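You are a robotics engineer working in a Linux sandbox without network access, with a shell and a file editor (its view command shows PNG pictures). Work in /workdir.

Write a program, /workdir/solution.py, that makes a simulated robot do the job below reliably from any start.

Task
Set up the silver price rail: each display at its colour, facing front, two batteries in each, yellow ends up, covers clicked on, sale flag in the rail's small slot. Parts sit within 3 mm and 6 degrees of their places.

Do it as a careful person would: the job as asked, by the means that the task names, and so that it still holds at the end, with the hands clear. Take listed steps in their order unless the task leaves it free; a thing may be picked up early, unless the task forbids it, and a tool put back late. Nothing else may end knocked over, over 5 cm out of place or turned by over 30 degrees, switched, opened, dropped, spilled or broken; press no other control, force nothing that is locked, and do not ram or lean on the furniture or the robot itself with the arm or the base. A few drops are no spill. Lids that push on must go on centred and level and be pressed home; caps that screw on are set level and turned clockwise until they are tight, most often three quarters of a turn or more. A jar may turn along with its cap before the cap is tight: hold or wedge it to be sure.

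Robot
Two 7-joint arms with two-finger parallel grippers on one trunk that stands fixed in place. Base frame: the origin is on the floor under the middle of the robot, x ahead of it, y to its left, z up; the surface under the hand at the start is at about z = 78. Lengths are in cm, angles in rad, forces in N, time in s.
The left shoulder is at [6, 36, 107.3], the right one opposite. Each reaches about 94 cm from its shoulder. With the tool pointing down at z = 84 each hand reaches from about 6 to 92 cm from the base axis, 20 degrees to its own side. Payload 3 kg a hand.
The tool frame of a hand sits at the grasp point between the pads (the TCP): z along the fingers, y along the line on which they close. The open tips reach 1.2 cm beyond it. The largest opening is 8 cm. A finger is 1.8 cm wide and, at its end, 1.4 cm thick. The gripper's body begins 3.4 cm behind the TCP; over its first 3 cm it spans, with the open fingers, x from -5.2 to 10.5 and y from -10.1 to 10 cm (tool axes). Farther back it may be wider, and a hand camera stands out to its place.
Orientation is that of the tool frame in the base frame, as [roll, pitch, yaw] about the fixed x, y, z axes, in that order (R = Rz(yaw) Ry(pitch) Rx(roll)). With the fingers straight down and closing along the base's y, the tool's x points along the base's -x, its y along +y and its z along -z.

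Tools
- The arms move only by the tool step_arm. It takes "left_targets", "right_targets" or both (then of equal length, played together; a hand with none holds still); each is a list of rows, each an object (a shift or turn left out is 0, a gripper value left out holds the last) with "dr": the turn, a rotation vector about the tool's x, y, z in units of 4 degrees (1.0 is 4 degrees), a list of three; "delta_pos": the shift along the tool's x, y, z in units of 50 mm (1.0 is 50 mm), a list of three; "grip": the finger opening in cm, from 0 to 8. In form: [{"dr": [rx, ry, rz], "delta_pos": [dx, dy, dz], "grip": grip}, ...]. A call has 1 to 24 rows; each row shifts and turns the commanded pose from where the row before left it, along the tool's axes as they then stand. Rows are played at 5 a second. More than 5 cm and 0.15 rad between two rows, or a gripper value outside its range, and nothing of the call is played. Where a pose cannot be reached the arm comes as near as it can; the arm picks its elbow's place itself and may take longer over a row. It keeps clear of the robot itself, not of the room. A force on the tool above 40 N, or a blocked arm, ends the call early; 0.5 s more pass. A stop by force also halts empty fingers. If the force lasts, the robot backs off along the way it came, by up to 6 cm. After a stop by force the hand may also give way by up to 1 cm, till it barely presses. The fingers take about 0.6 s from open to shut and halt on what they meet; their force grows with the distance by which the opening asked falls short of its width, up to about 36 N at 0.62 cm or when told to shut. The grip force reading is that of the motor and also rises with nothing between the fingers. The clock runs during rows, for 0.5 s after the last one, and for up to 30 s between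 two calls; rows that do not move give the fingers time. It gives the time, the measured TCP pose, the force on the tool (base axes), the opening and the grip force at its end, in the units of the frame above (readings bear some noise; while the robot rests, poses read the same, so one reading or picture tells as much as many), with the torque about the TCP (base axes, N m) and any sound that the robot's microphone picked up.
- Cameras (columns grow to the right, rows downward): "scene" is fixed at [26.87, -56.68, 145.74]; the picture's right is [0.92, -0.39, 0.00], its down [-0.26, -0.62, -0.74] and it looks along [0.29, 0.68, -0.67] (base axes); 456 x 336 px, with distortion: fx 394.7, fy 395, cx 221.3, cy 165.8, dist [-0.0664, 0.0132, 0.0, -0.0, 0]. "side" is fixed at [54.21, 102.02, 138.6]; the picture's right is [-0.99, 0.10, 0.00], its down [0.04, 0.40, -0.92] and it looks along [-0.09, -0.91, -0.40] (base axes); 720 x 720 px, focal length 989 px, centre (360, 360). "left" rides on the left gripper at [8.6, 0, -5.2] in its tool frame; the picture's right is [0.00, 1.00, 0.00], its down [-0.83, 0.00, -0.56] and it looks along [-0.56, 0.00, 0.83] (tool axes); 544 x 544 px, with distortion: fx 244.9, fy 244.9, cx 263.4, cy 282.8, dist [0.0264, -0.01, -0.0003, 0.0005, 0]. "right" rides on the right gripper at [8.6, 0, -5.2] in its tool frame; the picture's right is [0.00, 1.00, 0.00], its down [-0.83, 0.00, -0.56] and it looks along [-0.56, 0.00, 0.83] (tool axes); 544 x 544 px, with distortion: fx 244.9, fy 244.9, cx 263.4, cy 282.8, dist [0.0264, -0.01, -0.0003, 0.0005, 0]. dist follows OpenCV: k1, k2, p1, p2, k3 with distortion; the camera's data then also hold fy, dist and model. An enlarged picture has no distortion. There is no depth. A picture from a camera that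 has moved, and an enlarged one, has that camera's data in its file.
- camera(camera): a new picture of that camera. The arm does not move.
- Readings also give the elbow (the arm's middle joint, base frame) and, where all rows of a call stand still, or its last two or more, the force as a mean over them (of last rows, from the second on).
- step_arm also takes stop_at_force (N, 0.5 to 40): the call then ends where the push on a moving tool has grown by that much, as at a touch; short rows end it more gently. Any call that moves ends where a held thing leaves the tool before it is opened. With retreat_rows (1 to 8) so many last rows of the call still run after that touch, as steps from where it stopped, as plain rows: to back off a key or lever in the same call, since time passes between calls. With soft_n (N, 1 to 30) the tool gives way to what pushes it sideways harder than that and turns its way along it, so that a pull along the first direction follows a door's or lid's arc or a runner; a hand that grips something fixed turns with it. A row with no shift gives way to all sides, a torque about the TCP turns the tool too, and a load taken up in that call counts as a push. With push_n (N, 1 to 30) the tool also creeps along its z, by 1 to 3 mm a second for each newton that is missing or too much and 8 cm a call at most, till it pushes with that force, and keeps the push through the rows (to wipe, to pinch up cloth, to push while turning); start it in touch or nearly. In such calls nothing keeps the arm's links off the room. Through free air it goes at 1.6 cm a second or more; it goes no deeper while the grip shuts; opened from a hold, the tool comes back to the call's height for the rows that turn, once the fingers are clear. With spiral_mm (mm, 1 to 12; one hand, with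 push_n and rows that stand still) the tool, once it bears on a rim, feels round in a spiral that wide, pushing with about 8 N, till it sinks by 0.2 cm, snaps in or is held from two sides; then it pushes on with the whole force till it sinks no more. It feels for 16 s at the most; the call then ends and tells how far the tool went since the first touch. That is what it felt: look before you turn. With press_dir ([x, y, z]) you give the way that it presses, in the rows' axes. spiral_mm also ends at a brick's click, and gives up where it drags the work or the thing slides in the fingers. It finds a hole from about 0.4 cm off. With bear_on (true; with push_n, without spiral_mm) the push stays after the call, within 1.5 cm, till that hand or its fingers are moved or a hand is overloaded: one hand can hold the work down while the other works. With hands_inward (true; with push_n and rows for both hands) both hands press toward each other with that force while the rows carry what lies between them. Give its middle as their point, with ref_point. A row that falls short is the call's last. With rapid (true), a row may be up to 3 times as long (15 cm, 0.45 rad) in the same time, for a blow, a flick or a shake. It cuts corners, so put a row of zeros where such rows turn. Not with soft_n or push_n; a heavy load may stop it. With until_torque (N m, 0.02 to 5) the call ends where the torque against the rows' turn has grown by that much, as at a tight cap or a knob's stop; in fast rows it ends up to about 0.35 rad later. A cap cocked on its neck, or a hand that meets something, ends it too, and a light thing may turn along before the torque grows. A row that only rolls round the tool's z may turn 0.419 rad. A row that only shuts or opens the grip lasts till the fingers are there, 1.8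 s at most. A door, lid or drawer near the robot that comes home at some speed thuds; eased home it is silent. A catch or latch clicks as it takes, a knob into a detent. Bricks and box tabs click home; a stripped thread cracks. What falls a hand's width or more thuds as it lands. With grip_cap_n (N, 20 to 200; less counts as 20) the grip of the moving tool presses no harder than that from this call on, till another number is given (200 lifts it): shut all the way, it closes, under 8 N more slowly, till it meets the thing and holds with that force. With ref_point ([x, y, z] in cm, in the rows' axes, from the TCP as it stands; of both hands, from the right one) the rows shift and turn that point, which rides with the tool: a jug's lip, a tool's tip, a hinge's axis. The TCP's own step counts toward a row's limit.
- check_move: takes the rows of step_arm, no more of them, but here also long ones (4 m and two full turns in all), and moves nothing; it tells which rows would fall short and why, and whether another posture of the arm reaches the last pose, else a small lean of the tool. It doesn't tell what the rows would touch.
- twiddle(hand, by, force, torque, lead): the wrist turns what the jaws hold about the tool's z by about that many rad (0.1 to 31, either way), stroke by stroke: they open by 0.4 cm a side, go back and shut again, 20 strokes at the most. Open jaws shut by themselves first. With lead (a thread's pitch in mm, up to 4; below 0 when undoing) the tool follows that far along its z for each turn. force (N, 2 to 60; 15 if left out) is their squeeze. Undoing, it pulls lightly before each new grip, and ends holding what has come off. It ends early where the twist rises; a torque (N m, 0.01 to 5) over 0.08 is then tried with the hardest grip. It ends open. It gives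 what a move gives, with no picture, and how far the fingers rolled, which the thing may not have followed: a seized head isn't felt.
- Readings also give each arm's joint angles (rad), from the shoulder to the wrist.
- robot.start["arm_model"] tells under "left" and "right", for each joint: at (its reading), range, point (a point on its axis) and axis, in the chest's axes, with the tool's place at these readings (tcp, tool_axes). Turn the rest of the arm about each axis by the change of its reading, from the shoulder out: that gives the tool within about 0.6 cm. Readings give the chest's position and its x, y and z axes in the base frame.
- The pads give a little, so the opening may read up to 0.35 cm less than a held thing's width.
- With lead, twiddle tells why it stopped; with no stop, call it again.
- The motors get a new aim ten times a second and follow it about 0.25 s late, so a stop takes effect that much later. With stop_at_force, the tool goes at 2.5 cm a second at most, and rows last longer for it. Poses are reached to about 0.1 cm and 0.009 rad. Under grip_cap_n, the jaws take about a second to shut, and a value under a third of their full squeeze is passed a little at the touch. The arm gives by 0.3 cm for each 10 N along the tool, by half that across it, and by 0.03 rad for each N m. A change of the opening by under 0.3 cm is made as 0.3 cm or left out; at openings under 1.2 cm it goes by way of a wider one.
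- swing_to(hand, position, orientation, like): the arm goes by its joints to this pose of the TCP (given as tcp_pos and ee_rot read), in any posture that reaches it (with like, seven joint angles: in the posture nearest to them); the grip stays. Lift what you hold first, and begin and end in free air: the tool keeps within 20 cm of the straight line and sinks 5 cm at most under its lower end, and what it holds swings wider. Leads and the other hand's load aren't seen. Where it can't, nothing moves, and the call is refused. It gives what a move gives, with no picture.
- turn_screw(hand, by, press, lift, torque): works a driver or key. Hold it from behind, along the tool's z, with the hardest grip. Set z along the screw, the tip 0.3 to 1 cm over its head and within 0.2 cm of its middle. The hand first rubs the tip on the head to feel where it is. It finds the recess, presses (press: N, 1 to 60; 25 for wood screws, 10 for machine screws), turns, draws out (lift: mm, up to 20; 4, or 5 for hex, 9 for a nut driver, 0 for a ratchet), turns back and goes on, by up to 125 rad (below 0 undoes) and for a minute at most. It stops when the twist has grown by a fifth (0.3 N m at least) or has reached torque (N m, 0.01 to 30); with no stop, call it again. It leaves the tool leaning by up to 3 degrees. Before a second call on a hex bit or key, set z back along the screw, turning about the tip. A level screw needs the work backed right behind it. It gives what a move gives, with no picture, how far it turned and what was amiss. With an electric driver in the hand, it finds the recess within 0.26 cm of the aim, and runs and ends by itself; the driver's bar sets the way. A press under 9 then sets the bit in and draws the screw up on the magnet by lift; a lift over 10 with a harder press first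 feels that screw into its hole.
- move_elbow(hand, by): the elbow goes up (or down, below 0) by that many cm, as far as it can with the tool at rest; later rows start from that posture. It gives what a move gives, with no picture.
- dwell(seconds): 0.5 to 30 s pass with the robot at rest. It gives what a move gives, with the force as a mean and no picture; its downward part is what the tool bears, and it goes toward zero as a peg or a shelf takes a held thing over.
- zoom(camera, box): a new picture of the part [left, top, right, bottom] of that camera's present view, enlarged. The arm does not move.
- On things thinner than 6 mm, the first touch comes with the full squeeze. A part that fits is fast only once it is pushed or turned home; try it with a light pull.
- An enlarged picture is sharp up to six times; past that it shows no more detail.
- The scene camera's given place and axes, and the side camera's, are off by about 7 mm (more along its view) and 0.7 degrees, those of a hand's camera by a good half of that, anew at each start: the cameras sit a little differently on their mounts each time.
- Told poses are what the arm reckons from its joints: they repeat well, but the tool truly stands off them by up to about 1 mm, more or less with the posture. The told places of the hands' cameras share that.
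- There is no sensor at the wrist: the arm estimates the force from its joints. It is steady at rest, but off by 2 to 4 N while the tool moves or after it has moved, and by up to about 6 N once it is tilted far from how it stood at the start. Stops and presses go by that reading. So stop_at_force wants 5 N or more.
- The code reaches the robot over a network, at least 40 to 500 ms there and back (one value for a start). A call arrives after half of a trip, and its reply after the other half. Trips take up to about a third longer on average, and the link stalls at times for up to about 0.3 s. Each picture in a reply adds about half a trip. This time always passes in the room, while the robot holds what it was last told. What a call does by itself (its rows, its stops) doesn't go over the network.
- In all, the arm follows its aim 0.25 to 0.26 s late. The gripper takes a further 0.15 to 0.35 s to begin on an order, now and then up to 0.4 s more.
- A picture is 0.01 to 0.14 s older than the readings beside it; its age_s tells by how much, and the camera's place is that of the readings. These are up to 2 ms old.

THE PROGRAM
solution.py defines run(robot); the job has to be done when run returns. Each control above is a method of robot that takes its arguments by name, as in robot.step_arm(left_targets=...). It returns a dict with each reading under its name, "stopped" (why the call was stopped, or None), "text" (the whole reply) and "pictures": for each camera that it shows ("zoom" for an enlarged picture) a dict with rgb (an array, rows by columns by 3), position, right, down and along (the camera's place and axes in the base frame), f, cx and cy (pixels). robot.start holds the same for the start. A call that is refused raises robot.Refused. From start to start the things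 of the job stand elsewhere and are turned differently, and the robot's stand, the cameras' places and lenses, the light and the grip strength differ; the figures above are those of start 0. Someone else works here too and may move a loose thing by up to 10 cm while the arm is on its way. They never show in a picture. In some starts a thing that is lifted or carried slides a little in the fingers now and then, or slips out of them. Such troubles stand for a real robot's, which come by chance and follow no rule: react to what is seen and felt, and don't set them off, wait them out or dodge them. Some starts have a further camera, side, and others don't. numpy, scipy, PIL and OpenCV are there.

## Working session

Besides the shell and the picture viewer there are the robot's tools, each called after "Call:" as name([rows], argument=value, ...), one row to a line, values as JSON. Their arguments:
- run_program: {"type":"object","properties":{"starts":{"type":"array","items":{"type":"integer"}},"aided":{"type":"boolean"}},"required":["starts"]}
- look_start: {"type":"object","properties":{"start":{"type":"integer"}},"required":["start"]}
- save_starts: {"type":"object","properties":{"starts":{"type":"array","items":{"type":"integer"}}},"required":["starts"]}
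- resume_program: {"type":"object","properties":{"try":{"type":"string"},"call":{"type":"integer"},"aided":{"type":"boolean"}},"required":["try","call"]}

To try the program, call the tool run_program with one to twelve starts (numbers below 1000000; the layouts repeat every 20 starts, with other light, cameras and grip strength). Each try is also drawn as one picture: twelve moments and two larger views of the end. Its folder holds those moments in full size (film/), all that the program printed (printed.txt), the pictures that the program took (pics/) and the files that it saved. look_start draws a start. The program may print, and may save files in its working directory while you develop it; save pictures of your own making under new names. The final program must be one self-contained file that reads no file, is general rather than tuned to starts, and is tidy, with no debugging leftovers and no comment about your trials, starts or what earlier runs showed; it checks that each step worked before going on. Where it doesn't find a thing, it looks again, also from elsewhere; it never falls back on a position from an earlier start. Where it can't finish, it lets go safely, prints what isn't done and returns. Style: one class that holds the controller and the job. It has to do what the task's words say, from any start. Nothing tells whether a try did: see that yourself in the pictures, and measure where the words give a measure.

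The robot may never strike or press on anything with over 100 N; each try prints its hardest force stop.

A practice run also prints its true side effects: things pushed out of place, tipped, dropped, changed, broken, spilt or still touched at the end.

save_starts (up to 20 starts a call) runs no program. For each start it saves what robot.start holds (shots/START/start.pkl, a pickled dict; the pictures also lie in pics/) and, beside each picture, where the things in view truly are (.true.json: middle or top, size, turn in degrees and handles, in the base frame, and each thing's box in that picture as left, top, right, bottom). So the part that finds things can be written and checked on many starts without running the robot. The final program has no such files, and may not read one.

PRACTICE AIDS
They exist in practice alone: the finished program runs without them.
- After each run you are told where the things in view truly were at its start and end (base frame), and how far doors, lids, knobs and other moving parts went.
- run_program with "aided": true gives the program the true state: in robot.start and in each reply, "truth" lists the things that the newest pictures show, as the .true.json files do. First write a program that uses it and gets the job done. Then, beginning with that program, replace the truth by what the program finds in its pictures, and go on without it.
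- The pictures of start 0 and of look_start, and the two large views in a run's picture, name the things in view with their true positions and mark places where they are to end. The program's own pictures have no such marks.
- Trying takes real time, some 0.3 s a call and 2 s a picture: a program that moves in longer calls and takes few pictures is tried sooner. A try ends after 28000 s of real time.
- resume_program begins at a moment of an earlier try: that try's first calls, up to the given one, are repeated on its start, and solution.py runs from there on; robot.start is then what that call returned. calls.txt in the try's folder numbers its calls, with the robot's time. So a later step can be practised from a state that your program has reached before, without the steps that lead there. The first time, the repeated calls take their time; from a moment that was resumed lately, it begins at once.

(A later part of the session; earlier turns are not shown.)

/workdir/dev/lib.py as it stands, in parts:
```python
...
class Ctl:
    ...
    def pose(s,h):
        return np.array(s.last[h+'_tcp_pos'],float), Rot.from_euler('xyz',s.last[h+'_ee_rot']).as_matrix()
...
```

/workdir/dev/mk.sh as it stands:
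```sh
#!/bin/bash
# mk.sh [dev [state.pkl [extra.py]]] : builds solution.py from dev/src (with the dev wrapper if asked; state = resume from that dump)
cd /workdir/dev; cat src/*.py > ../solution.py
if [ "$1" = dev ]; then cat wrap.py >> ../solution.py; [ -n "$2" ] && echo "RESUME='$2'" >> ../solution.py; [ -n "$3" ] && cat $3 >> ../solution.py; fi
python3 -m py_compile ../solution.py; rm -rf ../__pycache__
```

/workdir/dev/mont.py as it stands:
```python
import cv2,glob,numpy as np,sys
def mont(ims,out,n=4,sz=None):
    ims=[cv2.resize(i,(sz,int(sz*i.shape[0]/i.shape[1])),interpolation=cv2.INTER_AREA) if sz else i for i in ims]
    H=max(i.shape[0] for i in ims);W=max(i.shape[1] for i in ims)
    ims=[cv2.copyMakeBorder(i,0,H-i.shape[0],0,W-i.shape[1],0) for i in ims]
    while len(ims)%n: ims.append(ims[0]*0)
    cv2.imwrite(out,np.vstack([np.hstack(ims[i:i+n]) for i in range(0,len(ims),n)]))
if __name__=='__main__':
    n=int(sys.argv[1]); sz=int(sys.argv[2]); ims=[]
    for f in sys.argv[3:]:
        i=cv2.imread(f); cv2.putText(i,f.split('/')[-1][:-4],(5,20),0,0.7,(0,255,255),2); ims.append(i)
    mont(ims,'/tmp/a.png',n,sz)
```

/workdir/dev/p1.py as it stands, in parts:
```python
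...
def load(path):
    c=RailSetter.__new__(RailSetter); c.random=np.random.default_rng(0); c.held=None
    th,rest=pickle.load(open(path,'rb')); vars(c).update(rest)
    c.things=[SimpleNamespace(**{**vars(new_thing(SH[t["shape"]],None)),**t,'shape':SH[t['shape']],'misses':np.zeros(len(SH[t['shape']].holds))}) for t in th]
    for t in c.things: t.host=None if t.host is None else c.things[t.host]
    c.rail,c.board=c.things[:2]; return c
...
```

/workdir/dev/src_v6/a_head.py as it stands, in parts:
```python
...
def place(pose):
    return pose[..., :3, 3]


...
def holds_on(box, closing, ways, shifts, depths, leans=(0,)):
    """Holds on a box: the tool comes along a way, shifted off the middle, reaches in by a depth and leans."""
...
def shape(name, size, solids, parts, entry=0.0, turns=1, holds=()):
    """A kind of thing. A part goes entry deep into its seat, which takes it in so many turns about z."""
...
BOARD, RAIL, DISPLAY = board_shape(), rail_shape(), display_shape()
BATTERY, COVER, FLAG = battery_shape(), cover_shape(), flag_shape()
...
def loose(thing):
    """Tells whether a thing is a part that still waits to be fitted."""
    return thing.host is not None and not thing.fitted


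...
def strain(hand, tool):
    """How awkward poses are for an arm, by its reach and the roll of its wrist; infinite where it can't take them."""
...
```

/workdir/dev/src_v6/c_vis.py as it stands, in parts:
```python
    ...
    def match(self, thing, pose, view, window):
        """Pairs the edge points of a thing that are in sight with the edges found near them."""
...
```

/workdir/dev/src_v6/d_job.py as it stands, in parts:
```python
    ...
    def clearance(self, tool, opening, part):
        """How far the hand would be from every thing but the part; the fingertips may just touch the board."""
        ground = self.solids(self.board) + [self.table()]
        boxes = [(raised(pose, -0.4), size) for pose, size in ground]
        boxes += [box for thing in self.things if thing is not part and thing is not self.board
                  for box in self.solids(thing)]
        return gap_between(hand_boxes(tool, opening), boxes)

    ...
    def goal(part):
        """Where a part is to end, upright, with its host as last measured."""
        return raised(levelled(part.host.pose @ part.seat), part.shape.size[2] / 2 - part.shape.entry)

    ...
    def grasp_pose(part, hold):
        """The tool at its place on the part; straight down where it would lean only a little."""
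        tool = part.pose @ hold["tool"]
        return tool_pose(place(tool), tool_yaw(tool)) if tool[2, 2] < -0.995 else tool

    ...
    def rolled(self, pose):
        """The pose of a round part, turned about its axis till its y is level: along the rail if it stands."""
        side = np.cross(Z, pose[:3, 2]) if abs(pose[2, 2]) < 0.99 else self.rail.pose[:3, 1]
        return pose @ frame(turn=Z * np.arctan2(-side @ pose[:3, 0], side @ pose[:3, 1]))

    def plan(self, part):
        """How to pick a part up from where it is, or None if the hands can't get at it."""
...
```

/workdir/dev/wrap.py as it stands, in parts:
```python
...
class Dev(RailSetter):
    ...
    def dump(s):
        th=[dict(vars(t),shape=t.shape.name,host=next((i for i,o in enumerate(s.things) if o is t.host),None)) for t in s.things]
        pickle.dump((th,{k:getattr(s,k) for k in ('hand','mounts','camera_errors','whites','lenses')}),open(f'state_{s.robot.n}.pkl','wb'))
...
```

```bash
cd /workdir; cat dev/p1.py; cat dev/p6.py; cat dev/stress.py; cat dev/pc.py
```

```text
# offline planner test from a state dump
from off import *
SH={x.name:x for x in (BOARD,RAIL,DISPLAY,BATTERY,COVER,FLAG)}
def load(path):
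    c=RailSetter.__new__(RailSetter); c.random=np.random.default_rng(0); c.held=None
    th,rest=pickle.load(open(path,'rb')); vars(c).update(rest)
    c.things=[SimpleNamespace(**{**vars(new_thing(SH[t["shape"]],None)),**t,'shape':SH[t['shape']],'misses':np.zeros(len(SH[t['shape']].holds))}) for t in th]
    for t in c.things: t.host=None if t.host is None else c.things[t.host]
    c.rail,c.board=c.things[:2]; return c
def show(p):
    return 'None' if not p else f"{p.hand[0]} passes {p.passes} at {place(p.hold['tool'])} way {p.hold['tool'][:3,2]} cl {p.hold['tool'][:3,1]} c {p.hold['cost']:.1f}"
if __name__=='__main__':
    print({k:len(v.holds) for k,v in SH.items()})
    import glob
    for f in sorted(glob.glob('/workdir/runs/021_start7/state_*'))+sorted(glob.glob('/workdir/runs/021_start3/state_*'),key=lambda f:int(f.split('_')[-1][:-4]))[3::3]:
        c=load(f); print(f)
        kind=next(k for k in (DISPLAY,BATTERY,COVER,FLAG) if any(t.shape is k and not t.fitted for t in c.things))
        for t in c.things:
            if t.shape is kind and not t.fitted:
                t0=time.time(); p=c.plan(t); print('  ',t.shape.name,place(t.pose),show(p),'%.2f'%(time.time()-t0), p and '%.2f %.2f'%(tool_yaw(c.grasp_pose(t,p.hold)),tool_yaw(c.goal(t)@p.turn@p.hold['tool'])))
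from p1 import *
def sh(c,r): return None if not r else (r.hand,apply(inv(c.rail.pose),place(r.path[[0,-1]]))[:,:2].round(1).tolist(),r.way.round(1),r.path[0,:3,2].round(2))
for f,kind in (('050_start2/state_343',BATTERY),('050_start5/state_109',DISPLAY),('050_start0/state_469',COVER),('050_start7/state_411',COVER)):
    c=load('../runs/'+f+'.pkl'); print(f)
    for t in c.things:
        if t.shape is kind and not t.fitted:
            t0=time.time(); p=c.plan(t); print(' ',place(inv(c.rail.pose)@t.pose),t.pose[:3,2],t.pose[:3,1],show(p),'%.1f s'%(time.time()-t0))
            if not p:
                for _ in range(4):
                    r=c.plan_shove(t); print('    ',sh(c,r))
                    if not r: break
                    t.shoves.append(r)
c=load('../runs/050_start2/state_343.pkl'); b=[t for t in c.things if t.shape is BATTERY and not t.fitted][0]
z=place(c.board.pose)[2]-0.2
for x in (-3.2,-4,-5,-6,-7,-8,-12):
    o=[]
    for y in (-22,-16,-12,-8,-2,4,10,15):
        p=apply(c.rail.pose,(x,y,0)); p[2]=z+2.22; b.pose=frame(p); q=c.plan(b); o.append(q.passes if q else '-')
    print(x,*o)

# harness: lets parts fall at a random point of the lift or the carry
CHANCE={'display':0.5,'battery':0.4,'cover':0.6,'sale flag':1.0}
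def pick(s,part,plan):
    if not hasattr(s,'dice'): s.dice=np.random.default_rng(int(abs(s.robot.start['pictures']['left']['rgb'].astype(float).sum())))
    s.left=None
    if not getattr(part,'seen',False) and s.dice.random()<CHANCE[part.shape.name]: s.left=s.dice.uniform(6,21)
    part.seen=True
    return RailSetter.pick(s,part,plan)
def play(s,rows,**o):
    if s.held and getattr(s,'left',None) is not None:
        way=np.cumsum([5*norm(r.get('delta_pos',0)) for r in rows])
        if way[-1]>s.left:
            k=int(np.argmax(way>s.left)); s.left=None; rows=[dict(r) for r in rows[:k+1]]; rows[max(0,k-2)]['grip']=s.held.width+0.5
            RailSetter.play(s,rows[:24]); RailSetter.play(s,[{'grip':0}]); s.ev.append(f'DROP@{s.robot.n} {place(inv(s.rail.pose)@s.tool).round(0)}'); return False
        s.left-=way[-1]
    return RailSetter.play(s,rows,**o)
def line_up(s,*a):
    s.left=None; s.tries+=1; return RailSetter.line_up(s,*a)
def assemble(s,stages):
    for parts in stages:
        while waiting := [p for p in parts if not p.fitted]:
            plans=[s.plan(p) for p in waiting]
            best=np.argmin([100*q.passes+q.hold['cost'] if q else 1000+p.tries for p,q in zip(waiting,plans)]); part=waiting[best]
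            try:
                if part.tries==8: raise RuntimeError('8 tries')
                s.fit(part,plans[best])
            except RuntimeError as e:
                print('\nGAVE UP',part.shape.name,e); s.ev.clear()
                if part.shape is DISPLAY: raise
                parts[:]=[p for p in parts if p is not part]; s.things=[t for t in s.things if t is not part or part.tries==8]
Dev.pick,Dev.play,Dev.assemble,Dev.line_up=pick,play,assemble,line_up
# pc.py run call,call,... : montage of the pictures taken at these calls
from rep import *
from mont import mont
R=Run(sys.argv[1]); want=list(map(int,sys.argv[2].split(',')))
ims=[]
for n,v in enumerate(R.V):
    if v['call'] in want:
        im=cv2.resize(cv2.imread(R.files[n]),(500,500)); cv2.putText(im,str(v['call']),(5,25),0,0.8,(0,255,255),2); ims.append(im)
mont(ims,'/tmp/a.png',3)
```

```bash
cd /workdir; dev/mk.sh; for s in 39 53 43; do echo "== $s"; head -c 2300 runs/056_start$s/printed.txt; echo; done
```

```text
== 39
dL0- DROP@32 [-9. 14. 10.] refind@33 [-8.9 14.4  1.2] up1.0; dL1; dL1; dL1; bR0- DROP@118 [ -8. -23.  13.] refind@119 [ -3.7 -24.6  -0.9] up-0.0; bR0- DROP@142 [-11. -20.  13.] refind@143 [-14.  -19.8   0.9] up-0.0; bR1; bL1; bL0- DROP@205 [-15. -17.  12.] refind@206 [-13.1 -18.2   0.8] up0.0; bL1; bL1 pass@247 ok pass@260 ok; bL1 pass@295 ok; bR0- NOPLAN shove@323 [ 50.98 -14.67]>[ 52.   -15.74] r z[ 0.3   0.   -0.96] refind@333 [ -3.7 -24.6  -0.9] up-0.0; bR0- NOPLAN shove@347 [53.48 -9.67]>[ 53.49 -12.47] l z[ 0.3   0.   -0.96] refind@357 [ -3.6 -25.4  -1. ] up-0.0; bR0- nofit bat M148 0.30 nograsp@378 refind@379 [ -3.6 -25.4  -1. ] up-0.0; bR0- nofit bat M151 0.30 nograsp@396 refind@397 [ -3.6 -25.4  -0.9] up-0.0; bR0- nofit bat M154 0.30 nograsp@414 refind@415 [ -3.6 -25.4  -1.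 ] up-0.0; bR0- nofit bat M157 0.43 nograsp@432 refind@433 [ -3.6 -25.4  -1. ] up-0.0; bR0- nofit bat M160 0.30 nograsp@452 refind@453 [ -3.6 -25.5  -1. ] up-0.0; 
GAVE UP battery 8 tries
cR1; cL0- DROP@503 [-7.  3. 11.] refind@504 [-8.9  2.6 -0.9] up1.0; cL0- DROP@526 [-15.  15.  10.] refind@527 [-15.   14.4  -0.5] up1.0; cL1; cL0- NOPLAN shove@566 [50.88 16.96]>[47.1  17.32] l z[ 0.  0. -1.] refind@572 [-8.8  2.6 -0.9] up1.0; cL0- NOPLAN shove@584 [51.29 10.28]>[45.85 10.35] l z[ 0.3   0.   -0.96] STOP@589  stop); the commanded pose is now the measured one refind@590 [-9.6  3.3 -0.5] up1.0; cL0- NOPLAN shove@602 [50.18 14.37]>[47.38 14.36] l z[ 0.  0. -1.] refind@610 [-12.1   3.3  -0.5] up1.0; cL1; sR0- DROP@656 [ -1. -22.  20.] refind@657 [ -6.1 -25.2   0.3] up0.2; sR1 nofit sal M215 0.68 pass@681 ok; The price rail is set up.
real 2857 cpu 397 pics 241

== 53
dL0- DROP@32 [-9. 14. 10.] refind@33 [-9.  14.5  1.2] up1.0; dL1; dL0- DROP@80 [-4. 10. 14.] refind@81 [-5.6  8.7  2. ] up1.0; dL1; dL0- DROP@126 [-4.  0. 16.] refind@127 [-5.8 -2.3  2. ] up1.0; dL0- NOPLAN shove@139 [39.85  5.13]>[42.43  2.86] l z[ 0.  0. -1.] refind@147 [-3.7 -2.3  2. ] up0.8; dL0- NOPLAN shove@159 [48.26  0.9 ]>[48.26  3.7 ] r z[ 0.43 -0.   -0.9 ] refind@170 [-3.8 -0.7  1.9] up0.8; dR0- NOPLAN shove@185 [48.15 18.08]>[48.15 15.28] r z[ 0.43 -0.   -0.9 ] refind@196 [-4.  -2.2  1.7] up0.7; dL0- NOPLAN shove@209 [47.7  16.54]>[47.65 13.74] l z[ 0.3  -0.   -0.96] refind@221 [-4.1 -3.7  1.7] up0.7; dL0- NOPLAN shove@233 [48.06 15.03]>[48.06 12.23] l z[ 0.3  -0.   -0.96] refind@241 [-4.5 -5.5  1.5] up0.6; dR0- NOPLAN shove@255 [47.05 -2.37]>[47.05  0.43] r z[ 0.3  -0.   -0.96] refind@265 [-4.4 -4.2  1.5] up0.6; dL0- NOPLAN shove@279 [47.72 14.54]>[47.71 11.74] l z[ 0.3  -0.   -0.96] refind@289 [-4.9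 -5.9  1.3] up0.6; 
GAVE UP display 8 tries
Stopped: 8 tries. Not fitted: display, sale flag, battery, battery, battery, battery, battery, battery, cover, cover, cover.
real 1306 cpu 177 pics 96

== 43
dL0- DROP@32 [-9. 15. 13.] refind@33 [-8.9 14.5  1.2] up1.0; dL1 slid 1.3; dL0- DROP@76 [-9.  3. 11.] refind@77 [-8.9  3.1  1.2] up1.0; dR1; dR0- DROP@120 [-8. -6. 15.] refind@121 [-9.9 -6.5  0.8] up0.4; dR0- NOPLAN shove@133 [51.76 -0.24]>[48.77  0.68] r z[ 0.  0. -1.] refind@141 [-10.4  -6.8   1. ] up0.5; dR0- NOPLAN shove@153 [40.48 -6.33]>[41.42 -3.43] r z[ 0.  0. -1.] refind@161 [-9.7 -6.3  0.8] up0.4; dL0- NOPLAN shove@173 [47.82  2.09]>[47.82 -0.71] l z[ 0.  0. -1.] refind@185 [-8.8 -7.7  0.7] up0.4; dR0- NOPLAN shove@197 [48.69  0.71]>[48.69 -2.09] l z[ 0.  0. -1.] refind@205 [-8.1 -9.1  0.8] up0.4; dR0- NOPLAN shove@221 [ 52.72 -15.27]>[ 51.34 -12.84] r z[ 0.  0. -1.] refind@229 [-8.3 -8.3 -0.3] up0.0; dR0- NOPLAN shove@241 [ 51.45 -13.54]>[ 50.49 -10.91] r z[ 0.  0. -1.] refind@249 [-8.8 -6.4 -0.3] up-0.0; dL0- NOPLAN shove@261 [46.83  2.12]>[47.71 -0.54] l z[ 0.  0. -1.] refind@271 [-8.7 -7.2 -0.3] up-0.0; 
GAVE UP display 8 tries
Stopped: 8 tries. Not fitted: display, sale flag, battery, battery, battery, battery, battery, battery, cover, cover, cover.
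real 1372 cpu 234 pics 92
```

```bash
cd /workdir/dev; cat rep.py | head -40; cat off.py; grep -n "FIT \|M14[6-9]\|M15[0-9]" ../runs/056_start39/log.txt | sed -n 1,60p | cut -c1-200 | tail -28; python3 pc.py 056_start39 378,380,382
```

```text
"""offline replay of a run's measurements: R=Run('018_start0'); s,thing,views,rec=R.case(162)"""
import glob,os
from off import *
from PIL import Image
SH={x.name:x for x in (BOARD,RAIL,DISPLAY,BATTERY,COVER,FLAG)}
class Run:
    def __init__(s,name):
        d='/workdir/runs/'+name; s.V,s.M,s.whites=pickle.load(open(d+'/log.pkl','rb'))[:3]
        f=sorted(glob.glob(d+'/pics/*.png'),key=lambda p:int(os.path.basename(p).split('_')[0]))
        f=[p for p in f if not os.path.basename(p).startswith('000')]
        s.files=[d+'/pics/000_left.png',d+'/pics/000_right.png']
        nstart=sum(v['call']==0 for v in s.V); s.files=s.files[:nstart]+f[len(f)-len(s.V)+nstart:]
        assert len(s.files)==len(s.V),(len(s.files),len(s.V))
        s.cache={}
    def ctl(s):
        c=RailSetter.__new__(RailSetter); c.random=np.random.default_rng(0); c.whites=dict(s.whites); c.lenses={}; c.held=None; c.hand=None
        c.mounts={h:[] for h in SIDES}; c.tools={}; c.things=[]; c.rail=c.board=None
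        return c
    def view(s,n):
        if n not in s.cache:
            v=s.V[n]; c=s.ctl(); h=v['hand']
            c.reply={h+'_width':v['width'],OTHER[h]+'_width':v.get('other',(0,8))[1]}; c.tools[OTHER[h]]=v.get('other',(tool_pose((36,-46*SIDES[h],110)),8))[0]; c.reading=lambda hand:v['tool']
            w=c.make_view(h,dict(v['pic'],rgb=np.array(Image.open(s.files[n]).convert('RGB'))))
            w.n=n; w.tool=v['tool']; w.truth=v['truth']; w.call=v['call']
            if len(s.cache)>14: s.cache.pop(next(iter(s.cache)))
            s.cache[n]=w
        return s.cache[n]
    def case(s,k):
        r=s.M[k]; c=s.ctl(); c.camera_errors=r['errors']; by={}
        def mk(sn):
            if sn[0] not in by:
                t=new_thing(SH[sn[1]],sn[2]); t.pose=sn[3]; by[sn[0]]=t
            return by[sn[0]]
        c.things=[mk(x) for x in r['things']]; th=mk(r['thing']); vs=[]
        for n in r['views']:
            w=s.view(n); v=s.V[n]; w.load=by.get(v['load']); w.load_boxes=v['load_boxes']; vs.append(w)
        if len(c.things)>1: c.rail,c.board=c.things[:2]
        return c,th,vs,r
def true_pose(th,truth):
    T=[t for t in truth if t['name']==NAMES[th.shape.name]]
import sys,pickle,time,numpy as np,cv2
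from types import SimpleNamespace
src=''.join(open('/workdir/dev/src/'+f).read() for f in ('a_head.py','b_ctl.py','c_vis.py','d_job.py') if __import__('os').path.exists('/workdir/dev/src/'+f))
open('/tmp/sol.py','w').write(src); sys.path.insert(0,'/tmp')
from sol import *
np.set_printoptions(precision=2,suppress=True,linewidth=200)
NAMES={'display':'price display','battery':'battery','cover':'battery cover','sale flag':'sale flag','rail':'price rail','parts board':'parts board'}
def err(th,truth):
    T=[t for t in truth if t['name']==NAMES[th.shape.name]]
    if not T: return None
    t=min(T,key=lambda t:norm(place(th.pose)-t['centre']))
    return np.r_[place(th.pose)-t['centre'],(np.degrees(heading(th.pose))-t['yaw']-90+90)%180-90,np.degrees(np.arccos(min(1,th.pose[2,2])))]
def draw(s,view,things,k=1,window=0.05):
    im=np.clip(view.image*170,0,255).astype(np.uint8)[...,::-1]; im=cv2.resize(im,None,fx=k,fy=k,interpolation=cv2.INTER_CUBIC)
    for th in things:
        m=s.match(th,th.pose,view,window)
        if not m: continue
        px,_=s.project(s.camera(view),view.lens,apply(th.pose,m.points))
        for a,b in zip(px,m.pixels):
            cv2.circle(im,tuple(((b+.5)*k*16-8).astype(int).tolist()),12,(0,0,255),-1,cv2.LINE_AA,4)
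            cv2.circle(im,tuple(((a+.5)*k*16-8).astype(int).tolist()),12,(0,255,0),-1,cv2.LINE_AA,4)
    return im
445:   M149 battery  [386, 388, 390, 392] r 0.82 moved [ 0.   -0.    0.01  0.3  -0.4   0.2 ] err [-0.13  0.02 -0.04  0.   90.31 90.  ] 
446:FIT END False 0 ['nofit bat M148 0.30', 'nograsp@378', 'refind@379 [ -3.6 -25.4  -1. ] up-0.0']
447:FIT battery [ 53.97 -14.38  79.86] call 392 r passes 2 at [-1.12  0.08  0.  ] way [ 0.88 -0.48  0.  ] cl [ 0.  0. -1.] c 2.0
449:   M150 battery  [394] r 0.89 moved [-0.01  0.02 -0.01 -0.23  0.15 -0.08] err [-0.13  0.05 -0.05  0.   90.57 90.  ] 
451:   M151 battery  [396] r 0.30 FAIL 
460:   M152 battery  [404, 406, 408, 410] r 0.82 moved [-0.    0.01 -0.01  0.14 -0.98  0.16] err [-0.14  0.02  0.    0.   90.4  90.  ] 
461:FIT END False 0 ['nofit bat M151 0.30', 'nograsp@396', 'refind@397 [ -3.6 -25.4  -0.9] up-0.0']
462:FIT battery [ 53.96 -14.38  79.9 ] call 410 r passes 2 at [-1.12  0.08  0.  ] way [ 0.88 -0.48  0.  ] cl [ 0.  0. -1.] c 2.0
464:   M153 battery  [412] r 0.89 moved [ 0.01  0.04 -0.07 -0.09  0.13  0.11] err [-0.14  0.05 -0.07  0.   90.53 90.  ] 
466:   M154 battery  [414] r 0.30 FAIL 
475:   M155 battery  [422, 424, 426, 428] r 0.83 moved [-0.02 -0.    0.    0.15  0.28 -0.1 ] err [-0.14  0.02 -0.04  0.   90.24 90.  ] 
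476:FIT END False 0 ['nofit bat M154 0.30', 'nograsp@414', 'refind@415 [ -3.6 -25.4  -1. ] up-0.0']
477:FIT battery [ 53.96 -14.38  79.86] call 428 r passes 2 at [-1.12  0.08  0.  ] way [ 0.88 -0.48  0.  ] cl [ 0.  0. -1.] c 2.0
479:   M156 battery  [430] r 0.88 moved [-0.01  0.03 -0.   -0.46  0.26 -0.11] err [-0.14  0.04 -0.04  0.   90.74 90.  ] 
481:   M157 battery  [432] r 0.43 FAIL 
492:   M158 battery  [440, 442, 446, 448] r 0.83 moved [ 0.   -0.   -0.01  0.3   0.4  -0.29] err [-0.14  0.02 -0.01  0.   90.48 90.  ] 
493:FIT END False 0 ['nofit bat M157 0.43', 'nograsp@432', 'swing_to@444', 'refind@433 [ -3.6 -25.4  -1. ] up-0.0']
494:FIT battery [ 53.96 -14.38  79.89] call 448 r passes 2 at [-1.12  0.08  0.  ] way [ 0.88 -0.48  0.  ] cl [ 0.  0. -1.] c 2.0
496:   M159 battery  [450] r 0.88 moved [-0.02  0.03 -0.05 -0.06  0.17  0.13] err [-0.16  0.04 -0.06  0.   90.57 90.  ] 
508:FIT END False 0 ['nofit bat M160 0.30', 'nograsp@452', 'refind@453 [ -3.6 -25.5  -1. ] up-0.0']
509:FIT cover [42.45  2.69 80.36] call 466 r passes 0 at [0.  0.  0.8] way [ 0.  0. -1.] cl [1. 0. 0.] c 0.0
543:FIT END True 1 []
544:FIT cover [42.44 14.09 80.33] call 494 r passes 0 at [0.  0.  0.8] way [ 0.  0. -1.] cl [-1.  0.  0.] c 0.0
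564:FIT END False 0 ['heard thud@502', 'DROP@503 [-7.  3. 11.]', 'refind@504 [-8.9  2.6 -0.9] up1.0']
565:FIT cover [42.43 25.5  80.28] call 518 l passes 0 at [0.  0.  0.8] way [ 0.  0. -1.] cl [-1.  0.  0.] c 0.0
582:FIT END False 0 ['DROP@526 [-15.  15.  10.]', 'refind@527 [-15.   14.4  -0.5] up1.0']
583:FIT cover [42.36 25.42 80.29] call 539 l passes 0 at [0. 0. 1.] way [ 0.  0. -1.] cl [-1.  0.  0.] c 0.6
615:FIT END True 1 []
```

```bash
cd /workdir/dev; cat > q1.py <<'E'
# first NOPLAN state of every episode in all logged runs
import glob,re,os,json
out=[]
for f in sorted(glob.glob('../runs/*/log.txt')):
    d=os.path.dirname(f)
    if int(os.path.basename(d)[:3])<36: continue
    last=None
    for l in open(f):
        m=re.match(r'FIT (display|battery|cover|sale flag) \[(.*?)\] call (\d+) (.*)',l)
        if not m: continue
        none=m[4].startswith('None')
        if none and last!=m[1] and os.path.exists(f'{d}/state_{m[3]}.pkl'): out.append((os.path.basename(d),int(m[3]),m[1],list(map(float,m[2].split()))))
        last=m[1] if none else None
json.dump(out,open('noplan.json','w'))
for o in out: print(o)
E
python3 q1.py
```

```text
('039_start3', 23, 'battery', [48.56, -7.24, 79.07])
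('041_start3', 21, 'battery', [54.39, 7.64, 79.93])
('042_start3', 21, 'battery', [54.35, 7.74, 79.88])
('043_start3', 22, 'cover', [53.77, -4.82, 80.4])
('043_start3', 343, 'cover', [52.69, 13.56, 80.34])
('044_start3', 24, 'cover', [53.45, -4.92, 80.5])
('045_start3', 24, 'cover', [51.79, -4.92, 80.33])
('045_start3', 96, 'cover', [47.72, 5.86, 80.43])
('045_start3', 164, 'cover', [42.33, -18.42, 80.26])
('046_start3', 24, 'cover', [49.01, 5.84, 80.43])
('048_start123', 329, 'cover', [41.36, -19.77, 79.58])
('048_start123', 449, 'cover', [34.93, -7.34, 78.75])
('048_start123', 523, 'cover', [34.85, -9.04, 78.68])
('049_start142', 302, 'cover', [42.76, 8.68, 80.25])
('050_start0', 469, 'cover', [53.08, 4.14, 80.16])
('050_start1', 110, 'display', [56.13, 30.39, 80.61])
('050_start10', 654, 'cover', [47.68, 30.99, 80.15])
('050_start2', 289, 'battery', [42.98, -10.96, 81.85])
('050_start2', 343, 'battery', [46.16, -3.6, 81.61])
('050_start3', 447, 'cover', [51.79, 15.27, 80.43])
('050_start5', 109, 'display', [46.56, 7.59, 80.73])
('050_start6', 234, 'battery', [47.83, 3.61, 79.85])
('050_start6', 586, 'cover', [51.91, 28.92, 80.3])
('050_start7', 411, 'cover', [62.21, 14.76, 80.37])
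('052_start5', 0, 'display', [46.56, 7.59, 80.73])
('053_start7', 0, 'cover', [62.21, 14.76, 80.37])
('054_start0', 0, 'cover', [53.08, 4.14, 80.16])
('054_start0', 95, 'cover', [51.98, 4.15, 80.39])
('056_start32', 307, 'battery', [47.85, -3.14, 78.8])
('056_start35', 244, 'battery', [61.66, -19.29, 80.63])
('056_start35', 334, 'battery', [59.9, -7.73, 79.78])
('056_start35', 470, 'battery', [61.42, -17.77, 79.78])
('056_start35', 564, 'battery', [61.4, -15.65, 79.79])
('056_start35', 730, 'cover', [62.24, -2.16, 80.24])
('056_start35', 782, 'cover', [57.44, 19.72, 80.23])
('056_start37', 374, 'cover', [49.66, 24.33, 80.29])
('056_start39', 323, 'battery', [53.86, -13.56, 79.92])
('056_start39', 566, 'cover', [48.49, 13.64, 79.89])
('056_start43', 133, 'display', [47.58, -5.51, 81.69])
('056_start53', 139, 'display', [46.73, 8.68, 82.74])
('056_start54', 325, 'battery', [67.71, -8.72, 80.01])
('056_start54', 530, 'sale flag', [66.8, -10.46, 79.76])
```

```bash
cd /workdir/dev; cat > q2.py <<'E'
from p1 import *
import json,sol
whole=((0,0,0),(2.2,8.4,6.8))
base=DISPLAY.holds
extra=np.array(holds_on(whole,X,(-Z,Z),(-2.4,2.4),(1.5,0.7,0.4)),base.dtype)
for run,n,kind,pos in json.load(open('noplan.json')):
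    if int(run[:3]) in (52,53) or (run=='054_start0' and n==0): continue
    c=load(f'../runs/{run}/state_{n}.pkl')
    t=min((t for t in c.things if t.shape.name==kind),key=lambda t:norm(place(t.pose)-pos))
    o=[f'{run} {n} {kind} {place(inv(c.rail.pose)@t.pose).round(1)} up{t.pose[2,2]:.1f}']
    p=c.plan(t); o.append('now '+str(p and p.passes))
    if t.shape is DISPLAY:
        DISPLAY.holds=np.concatenate([base,extra]); t.misses=np.zeros(len(DISPLAY.holds)); p=c.plan(t); o.append('shifts '+str(p and p.passes))
    # others fitted
    all_=list(c.things)
    for x in c.things:
        if loose(x) and x is not t and x.shape is not FLAG and not (x.host is t) and not (x.shape is COVER and x.host is t.host) : x.pose=c.goal(x); x.fitted=True
    # one cover (the farthest) stays
    stay=[x for x in c.things if loose(x) and x is not t and x.shape is not FLAG]
    c.things=[x for x in c.things if not any(x is y for y in stay)]
    p=c.plan(t); o.append('others '+str(p and p.passes))
    for x in c.things:
        if loose(x) and x is not t and x.shape is FLAG: x.pose=c.goal(x); x.fitted=True
    p=c.plan(t); o.append('flag '+str(p and p.passes))
    DISPLAY.holds=base
    print(*o)
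E
python3 q2.py
```

```text
039_start3 23 battery [-9.  -8.2 -1.7] up-0.0 now None others 2 flag 2
041_start3 21 battery [-3.2  6.7 -0.8] up-0.0 now 2 others None flag None
042_start3 21 battery [-3.2  6.8 -0.9] up-0.0 now 2 others None flag None
043_start3 22 cover [-3.8 -5.8 -0.4] up1.0 now None others None flag None
043_start3 343 cover [-4.8 12.6 -0.4] up1.0 now None others None flag None
044_start3 24 cover [-4.1 -5.9 -0.3] up1.0 now None others None flag None
045_start3 24 cover [-5.8 -5.9 -0.5] up1.0 now None others None flag None
045_start3 96 cover [-9.8  4.9 -0.3] up-0.0 now None others None flag None
045_start3 164 cover [-15.3 -19.3  -0.5] up1.0 now None others None flag None
046_start3 24 cover [-8.5  4.9 -0.4] up0.9 now None others None flag None
048_start123 329 cover [-16.1 -20.7  -1.1] up-0.6 now None others None flag None
048_start123 449 cover [-22.5  -8.2  -1.9] up-0.4 now None others None flag None
048_start123 523 cover [-22.6  -9.9  -2. ] up-0.5 now None others None flag None
049_start142 302 cover [-9.8  2.7 -0.6] up0.9 now None others None flag None
050_start0 469 cover [-9.4  3.1 -0.8] up-0.8 now None others None flag None
050_start1 110 display [-6.4 14.6 -0.3] up-0.0 now None shifts None others None flag None
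050_start10 654 cover [-9.7 15.  -0.6] up-1.0 now None others None flag None
050_start2 289 battery [ -9.4 -17.    1.1] up1.0 now 2 others 0 flag 0
050_start2 343 battery [-6.2 -9.7  0.8] up1.0 now 2 others 2 flag 2
050_start3 447 cover [-5.8 14.2 -0.4] up-0.0 now None others None flag None
050_start5 109 display [-10.9  -8.3  -0.1] up0.4 now None shifts None others None flag None
050_start6 234 battery [ -9.7 -12.4  -1. ] up-0.0 now None others None flag None
050_start6 586 cover [-5.6 12.9 -0.6] up1.0 now None others None flag None
050_start7 411 cover [-10.3  13.8  -0.6] up1.0 now None others None flag None
054_start0 95 cover [-10.5   3.2  -0.5] up-1.0 now None others None flag None
056_start32 307 battery [-9.6 -9.2 -2.1] up-0.0 now None others None flag None
056_start35 244 battery [ -5.9 -25.3  -0.2] up-0.4 now None others None flag 2
056_start35 334 battery [ -7.6 -13.7  -1. ] up-0.0 now None others None flag None
056_start35 470 battery [ -6.1 -23.8  -1. ] up0.0 now None others None flag None
056_start35 564 battery [ -6.1 -21.7  -1. ] up0.0 now None others None flag None
056_start35 730 cover [-5.3 -8.2 -0.6] up1.0 now None others None flag None
056_start35 782 cover [-10.   13.7  -0.6] up1.0 now None others None flag None
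056_start37 374 cover [-7.8 13.3 -0.5] up1.0 now None others None flag None
056_start39 323 battery [ -3.7 -24.6  -0.9] up-0.0 now None others None flag 1
056_start39 566 cover [-8.9  2.6 -0.9] up1.0 now None others None flag None
056_start43 133 display [-9.9 -6.5  0.8] up0.4 now None shifts None others None flag None
056_start53 139 display [-5.8 -2.3  2. ] up1.0 now None shifts 0 others 0 flag 0
056_start54 325 battery [ -4.8 -14.7  -0.8] up-0.0 now None others None flag None
056_start54 530 sale flag [ -5.7 -16.4  -1. ] up-0.0 now None others None flag None
```

```bash
cd /workdir; python3 - <<'E'
import glob,re,os
n=0
for f in sorted(glob.glob('runs/*/printed.txt')):
    r=os.path.basename(os.path.dirname(f))
    if int(r[:3])<18: continue
    t=open(f).read()
    for seg in t.split(';'):
        if 'SLIP' in seg and 'DROP' not in seg:
            print(r, re.sub(r'\s+',' ',seg)[:110])
E
```

```text
021_start14  dR0 FAILED SLIP@55 z94.94 refind display@56 True [71.34 -1.8 80.41] up1.00 refind display@74 True [71.16 -1.8
021_start3 dL1 SLIP@32 z94.8 refind display@33 True [48.51 15.47 81.97] up1.00
021_start8  bR0 FAILED SLIP@99 z93.74 refind battery@100 True [ 53.12 -11.63 79.41] up1.00 refind battery@110 True [ 53.0
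029_start3 Stopped: . Not fitted: display, display, display, sale flag, battery, battery, battery, battery, battery, batt
031_start11  bR0 not yet SLIP@121 z87.05 refind battery@122 True [ 38.08 -14.9 81.88] up1.00 e[ 0.08 0.1 -0.02 0. 0.36 0. 
031_start14  bR0 not yet SLIP@141 z93.67 heard thud@141 refind battery@142 True [65.44 -5.54 79.83] up-0.03 e[ 0.04 0.06 -
031_start16  dL0 not yet SLIP@74 z96.15 heard thud@74 refind display@75 True [60.89 6.79 82.65] up1.00 e[ 0.09 -0.01 -0.15
031_start16  bR0 not yet SLIP@133 z93.69 heard thud@133 refind battery@134 True [ 54.37 -12.82 83.27] up1.00 e[ 0.17 0.08 
031_start16  bL0 not yet SLIP@200 z93.73 heard thud@200 refind battery@201 True [55.67 -5.26 83.28] up1.00 e[ 0.07 0.04 -0
031_start16  bL0 not yet SLIP@219 z93.65 heard thud@219 refind battery@220 True [57.94 -0.86 80.69] up1.00 e[ 0.04 0.04 -0
031_start2  bR0 not yet SLIP@176 z87.21 refind battery@177 True [ 42.93 -11.02 81.96] up1.00 e[-0.07 -0.02 0.06 0. 0.53 0
031_start4  bR0 not yet SLIP@177 z88.21 swing_to@208 refind battery@178 True [ 52.99 -10.92 81.88] up1.00 e[-0.01 0.08 -0
031_start4  cL0 not yet SLIP@273 z91.94 heard thud@273 refind cover@274 True [45.65 -2.07 80.25] up-1.00 e[ 0.05 -0.07 -0
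031_start4  cL0 not yet SLIP@316 z91.81 refind cover@317 True [51.84 18.26 80.33] up1.00 e[ 0.04 0.06 -0.07 -0.07 1.38 0.
031_start8  bR0 not yet SLIP@133 z88.06 swing_to@162 refind battery@134 True [ 53.14 -10.53 81.74] up1.00 e[ 0.14 -0.03 -
031_start8  SLIP@199 z92.43 heard thud@200 swing_to@292 swing_to@316 refind battery@200 False [ 48.03 -10.51 91.17] up1.0
047_start101  bL0 not yet SLIP@161 z88.1 refind battery@162 True [47.97 -5.52 81.82] up1.00 eNone
047_start18 dL0 not yet SLIP@33 z87.47 refind display@34 True [58.56 25.32 82.07] up1.00 eNone
048_start110  bL0 not yet SLIP@157 z92.29 refind battery@158 True [42.34 -4.84 82.75] up0.87 eNone
048_start123  cR0 not yet SLIP@241 z89.4 heard thud, thud, thud@242 swing_to@250 refind cover@242 True [ 43.15 -33.16 78.62
049_start132  bR0 not yet SLIP@117 z92.78 refind battery@118 True [ 43.02 -20.16 81.96] up1.00 eNone
049_start134  bR0 not yet SLIP@135 z89.03 refind battery@136 True [ 62.82 -15.46 81.86] up1.00 eNone
049_start134  cL0 not yet SLIP@298 z92.15 heard thud@298 refind cover@299 True [58.18 20.54 80.3 ] up1.00 eNone
049_start140  dR0 not yet SLIP@77 z90.43 refind display@78 True [53.41 -7.34 81.95] up1.00 eNone
049_start140  bR0 not yet SLIP@202 z93.87 heard thud@202 refind battery@203 True [55.43 -5.72 81.57] up1.00 eNone
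049_start142 dL0 not yet SLIP@31 z88.75 refind display@32 True [43.61 20.49 81.87] up1.00 eNone
049_start142  cL0 not yet SLIP@264 z92.11 heard thud@264 refind cover@265 True [42.76 8.68 80.25] up0.91 eNone
049_start142  sL0 not yet SLIP@356 z97.66 refind sale flag@359 True [ 52.4 -18.62 83.53] up1.00 eNone
050_start10  bR0- SLIP@161 z86.28 refind@162 [-14.7 -26. 1.1] up1.0
050_start11 dL0- SLIP@31 z89.32 refind@32 [-9.1 14.5 1. ] up1.0
050_start11  dL0- SLIP@95 z89.41 refind@96 [-9.1 -8.4 1. ] up1.0
050_start11  bL0- SLIP@197 z88.59 refind@198 [ -8.5 -18.6 2.4] up1.0
050_start3  dR0- SLIP@120 z88.25 refind@121 [-9.1 -8.4 1.1] up1.0
050_start3  bR0- SLIP@200 z86.63 refind@201 [ -9.5 -21.5 1.1] up1.0
050_start4  bR0- SLIP@162 z86.06 refind@163 [ -9.6 -21.5 1.1] up1.0
050_start4  bL0- SLIP@316 z99.74 pass@314 FAILED refind@317 [-7.2 -8.5 -1.1] up-0.0
056_start32 dL0- SLIP@31 z88.05 refind@32 [-9. 14.4 1. ] up1.0
056_start32  bL0- SLIP@294 z102.91 pass@292 FAILED refind@295 [-9.6 -9.2 -2.1] up-0.0
056_start32  cL0- SLIP@441 z84.84 refind@442 [-15. 14.4 -0.7] up1.0
056_start32  cL0- SLIP@486 z92.6 refind@487 [-13.2 2.6 -0.5] up-0.0
056_start35  bR0- SLIP@503 z95.45 pass@501 FAILED refind@504 [-9.3 -8.9 -1.9] up-0.0
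056_start36  bL0- SLIP@197 z93.74 refind@198 [ -9.6 -18.8 0.8] up-0.0
056_start40  swing_to@288 SLIP@296 z84.57 heard thud, thud, thud@297 swing_to@326 swing_to@378 swing_to@426 swing_to@438 r
056_start41  bL0- SLIP@291 z93.78 refind@292 [ -8. -12.6 0.9] up1.0
```

```bash
cd /workdir/dev; cat > q3.py <<'E'
from p1 import *
import json,sol
def can(c,part):
    if part.shape is BATTERY: part.pose=c.rolled(part.pose)
    holds=part.shape.holds; tools=np.array([c.grasp_pose(part,h) for h in holds])
    ok=(c.clearance(tools,holds['width']+1,part)>0.15)&(tools[:,2,2]<-0.65)
    return int(ok.sum()),int((ok&(np.minimum(strain('left',tools),strain('right',tools))<np.inf)).sum())
for run,n,kind,pos in json.load(open('noplan.json')):
    if int(run[:3]) in (52,53) or (run=='054_start0' and n==0): continue
    c=load(f'../runs/{run}/state_{n}.pkl')
    t=min((t for t in c.things if t.shape.name==kind),key=lambda t:norm(place(t.pose)-pos))
    P=inv(c.rail.pose)@t.pose
    o=[f'{run} {n} {kind} {place(P).round(1)} long {P[:3,t.shape.size.argmax()].round(1)}',can(c,t)]
    full=list(c.things)
    c.things=[x for x in full if x is t or not loose(x) or x.shape is FLAG]; o+=['no others',can(c,t)]
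    c.things=[x for x in full if x is t or not loose(x)]; o+=['no flag',can(c,t)]
    c.things=[x for x in full if x is t or x.host is None]; o+=['no fitted',can(c,t)]
    print(*o)
E
python3 q3.py
```

```text
039_start3 23 battery [-9.  -8.2 -1.7] long [ 0.  1. -0.] (0, 0) no others (3, 3) no flag (3, 3) no fitted (6, 6)
041_start3 21 battery [-3.2  6.7 -0.8] long [-0.  1. -0.] (2, 2) no others (2, 2) no flag (2, 2) no fitted (3, 3)
042_start3 21 battery [-3.2  6.8 -0.9] long [-0.  1. -0.] (1, 1) no others (1, 1) no flag (1, 1) no fitted (9, 9)
043_start3 22 cover [-3.8 -5.8 -0.4] long [-0. -1.  0.] (0, 0) no others (0, 0) no flag (0, 0) no fitted (0, 0)
043_start3 343 cover [-4.8 12.6 -0.4] long [ 0.  1. -0.] (0, 0) no others (0, 0) no flag (0, 0) no fitted (0, 0)
044_start3 24 cover [-4.1 -5.9 -0.3] long [-0.1 -1.  -0. ] (0, 0) no others (0, 0) no flag (0, 0) no fitted (0, 0)
045_start3 24 cover [-5.8 -5.9 -0.5] long [ 0.  1. -0.] (0, 0) no others (0, 0) no flag (0, 0) no fitted (0, 0)
045_start3 96 cover [-9.8  4.9 -0.3] long [ 0. -1.  0.] (0, 0) no others (0, 0) no flag (0, 0) no fitted (20, 20)
045_start3 164 cover [-15.3 -19.3  -0.5] long [ 0.  1. -0.] (0, 0) no others (0, 0) no flag (0, 0) no fitted (0, 0)
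046_start3 24 cover [-8.5  4.9 -0.4] long [-0.  -1.  -0.1] (0, 0) no others (0, 0) no flag (0, 0) no fitted (0, 0)
048_start123 329 cover [-16.1 -20.7  -1.1] long [0. 1. 0.] (0, 0) no others (0, 0) no flag (0, 0) no fitted (0, 0)
048_start123 449 cover [-22.5  -8.2  -1.9] long [ 0.  1. -0.] (0, 0) no others (0, 0) no flag (0, 0) no fitted (0, 0)
048_start123 523 cover [-22.6  -9.9  -2. ] long [ 0. -1.  0.] (0, 0) no others (0, 0) no flag (0, 0) no fitted (0, 0)
049_start142 302 cover [-9.8  2.7 -0.6] long [ 0.2  1.  -0.1] (0, 0) no others (0, 0) no flag (0, 0) no fitted (0, 0)
050_start0 469 cover [-9.4  3.1 -0.8] long [ 0. -1.  0.] (0, 0) no others (0, 0) no flag (0, 0) no fitted (0, 0)
050_start1 110 display [-6.4 14.6 -0.3] long [0. 1. 0.] (0, 0) no others (0, 0) no flag (0, 0) no fitted (0, 0)
050_start10 654 cover [-9.7 15.  -0.6] long [-0.1  1.   0. ] (0, 0) no others (0, 0) no flag (0, 0) no fitted (20, 20)
050_start2 289 battery [ -9.4 -17.    1.1] long [-0.  0.  1.] (4, 2) no others (16, 13) no flag (23, 20) no fitted (32, 29)
050_start2 343 battery [-6.2 -9.7  0.8] long [-0.  0.  1.] (4, 3) no others (4, 3) no flag (4, 3) no fitted (32, 30)
050_start3 447 cover [-5.8 14.2 -0.4] long [ 0. -1.  0.] (0, 0) no others (0, 0) no flag (0, 0) no fitted (0, 0)
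050_start5 109 display [-10.9  -8.3  -0.1] long [0. 1. 0.] (0, 0) no others (0, 0) no flag (0, 0) no fitted (0, 0)
050_start6 234 battery [ -9.7 -12.4  -1. ] long [-0.4  0.9 -0. ] (0, 0) no others (0, 0) no flag (0, 0) no fitted (28, 28)
050_start6 586 cover [-5.6 12.9 -0.6] long [0.1 1.  0. ] (0, 0) no others (0, 0) no flag (0, 0) no fitted (0, 0)
050_start7 411 cover [-10.3  13.8  -0.6] long [-0. -1.  0.] (0, 0) no others (0, 0) no flag (0, 0) no fitted (20, 20)
054_start0 95 cover [-10.5   3.2  -0.5] long [-0.1  1.   0. ] (0, 0) no others (0, 0) no flag (0, 0) no fitted (20, 20)
056_start32 307 battery [-9.6 -9.2 -2.1] long [-0.  1. -0.] (0, 0) no others (0, 0) no flag (0, 0) no fitted (0, 0)
056_start35 244 battery [ -5.9 -25.3  -0.2] long [ 0.8 -0.4 -0.4] (0, 0) no others (0, 0) no flag (17, 17) no fitted (17, 17)
056_start35 334 battery [ -7.6 -13.7  -1. ] long [ 0. -1. -0.] (0, 0) no others (0, 0) no flag (3, 3) no fitted (23, 23)
056_start35 470 battery [ -6.1 -23.8  -1. ] long [ 0.9 -0.5  0. ] (0, 0) no others (0, 0) no flag (13, 13) no fitted (13, 13)
056_start35 564 battery [ -6.1 -21.7  -1. ] long [ 0.9 -0.5  0. ] (0, 0) no others (0, 0) no flag (13, 13) no fitted (13, 13)
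056_start35 730 cover [-5.3 -8.2 -0.6] long [-0. -1.  0.] (0, 0) no others (0, 0) no flag (0, 0) no fitted (0, 0)
056_start35 782 cover [-10.   13.7  -0.6] long [0. 1. 0.] (0, 0) no others (0, 0) no flag (0, 0) no fitted (20, 20)
056_start37 374 cover [-7.8 13.3 -0.5] long [ 0. -1. -0.] (0, 0) no others (0, 0) no flag (0, 0) no fitted (20, 20)
056_start39 323 battery [ -3.7 -24.6  -0.9] long [ 0.3  1.  -0. ] (0, 0) no others (0, 0) no flag (69, 69) no fitted (69, 69)
056_start39 566 cover [-8.9  2.6 -0.9] long [-0.  -1.   0.1] (0, 0) no others (0, 0) no flag (0, 0) no fitted (20, 20)
056_start43 133 display [-9.9 -6.5  0.8] long [-0.2  1.  -0. ] (0, 0) no others (0, 0) no flag (0, 0) no fitted (0, 0)
056_start53 139 display [-5.8 -2.3  2. ] long [-0.  1.  0.] (0, 0) no others (0, 0) no flag (0, 0) no fitted (10, 10)
056_start54 325 battery [ -4.8 -14.7  -0.8] long [ 0.7  0.7 -0. ] (0, 0) no others (0, 0) no flag (0, 0) no fitted (0, 0)
056_start54 530 sale flag [ -5.7 -16.4  -1. ] long [-0.2  1.  -0. ] (0, 0) no others (0, 0) no flag (0, 0) no fitted (0, 0)
```

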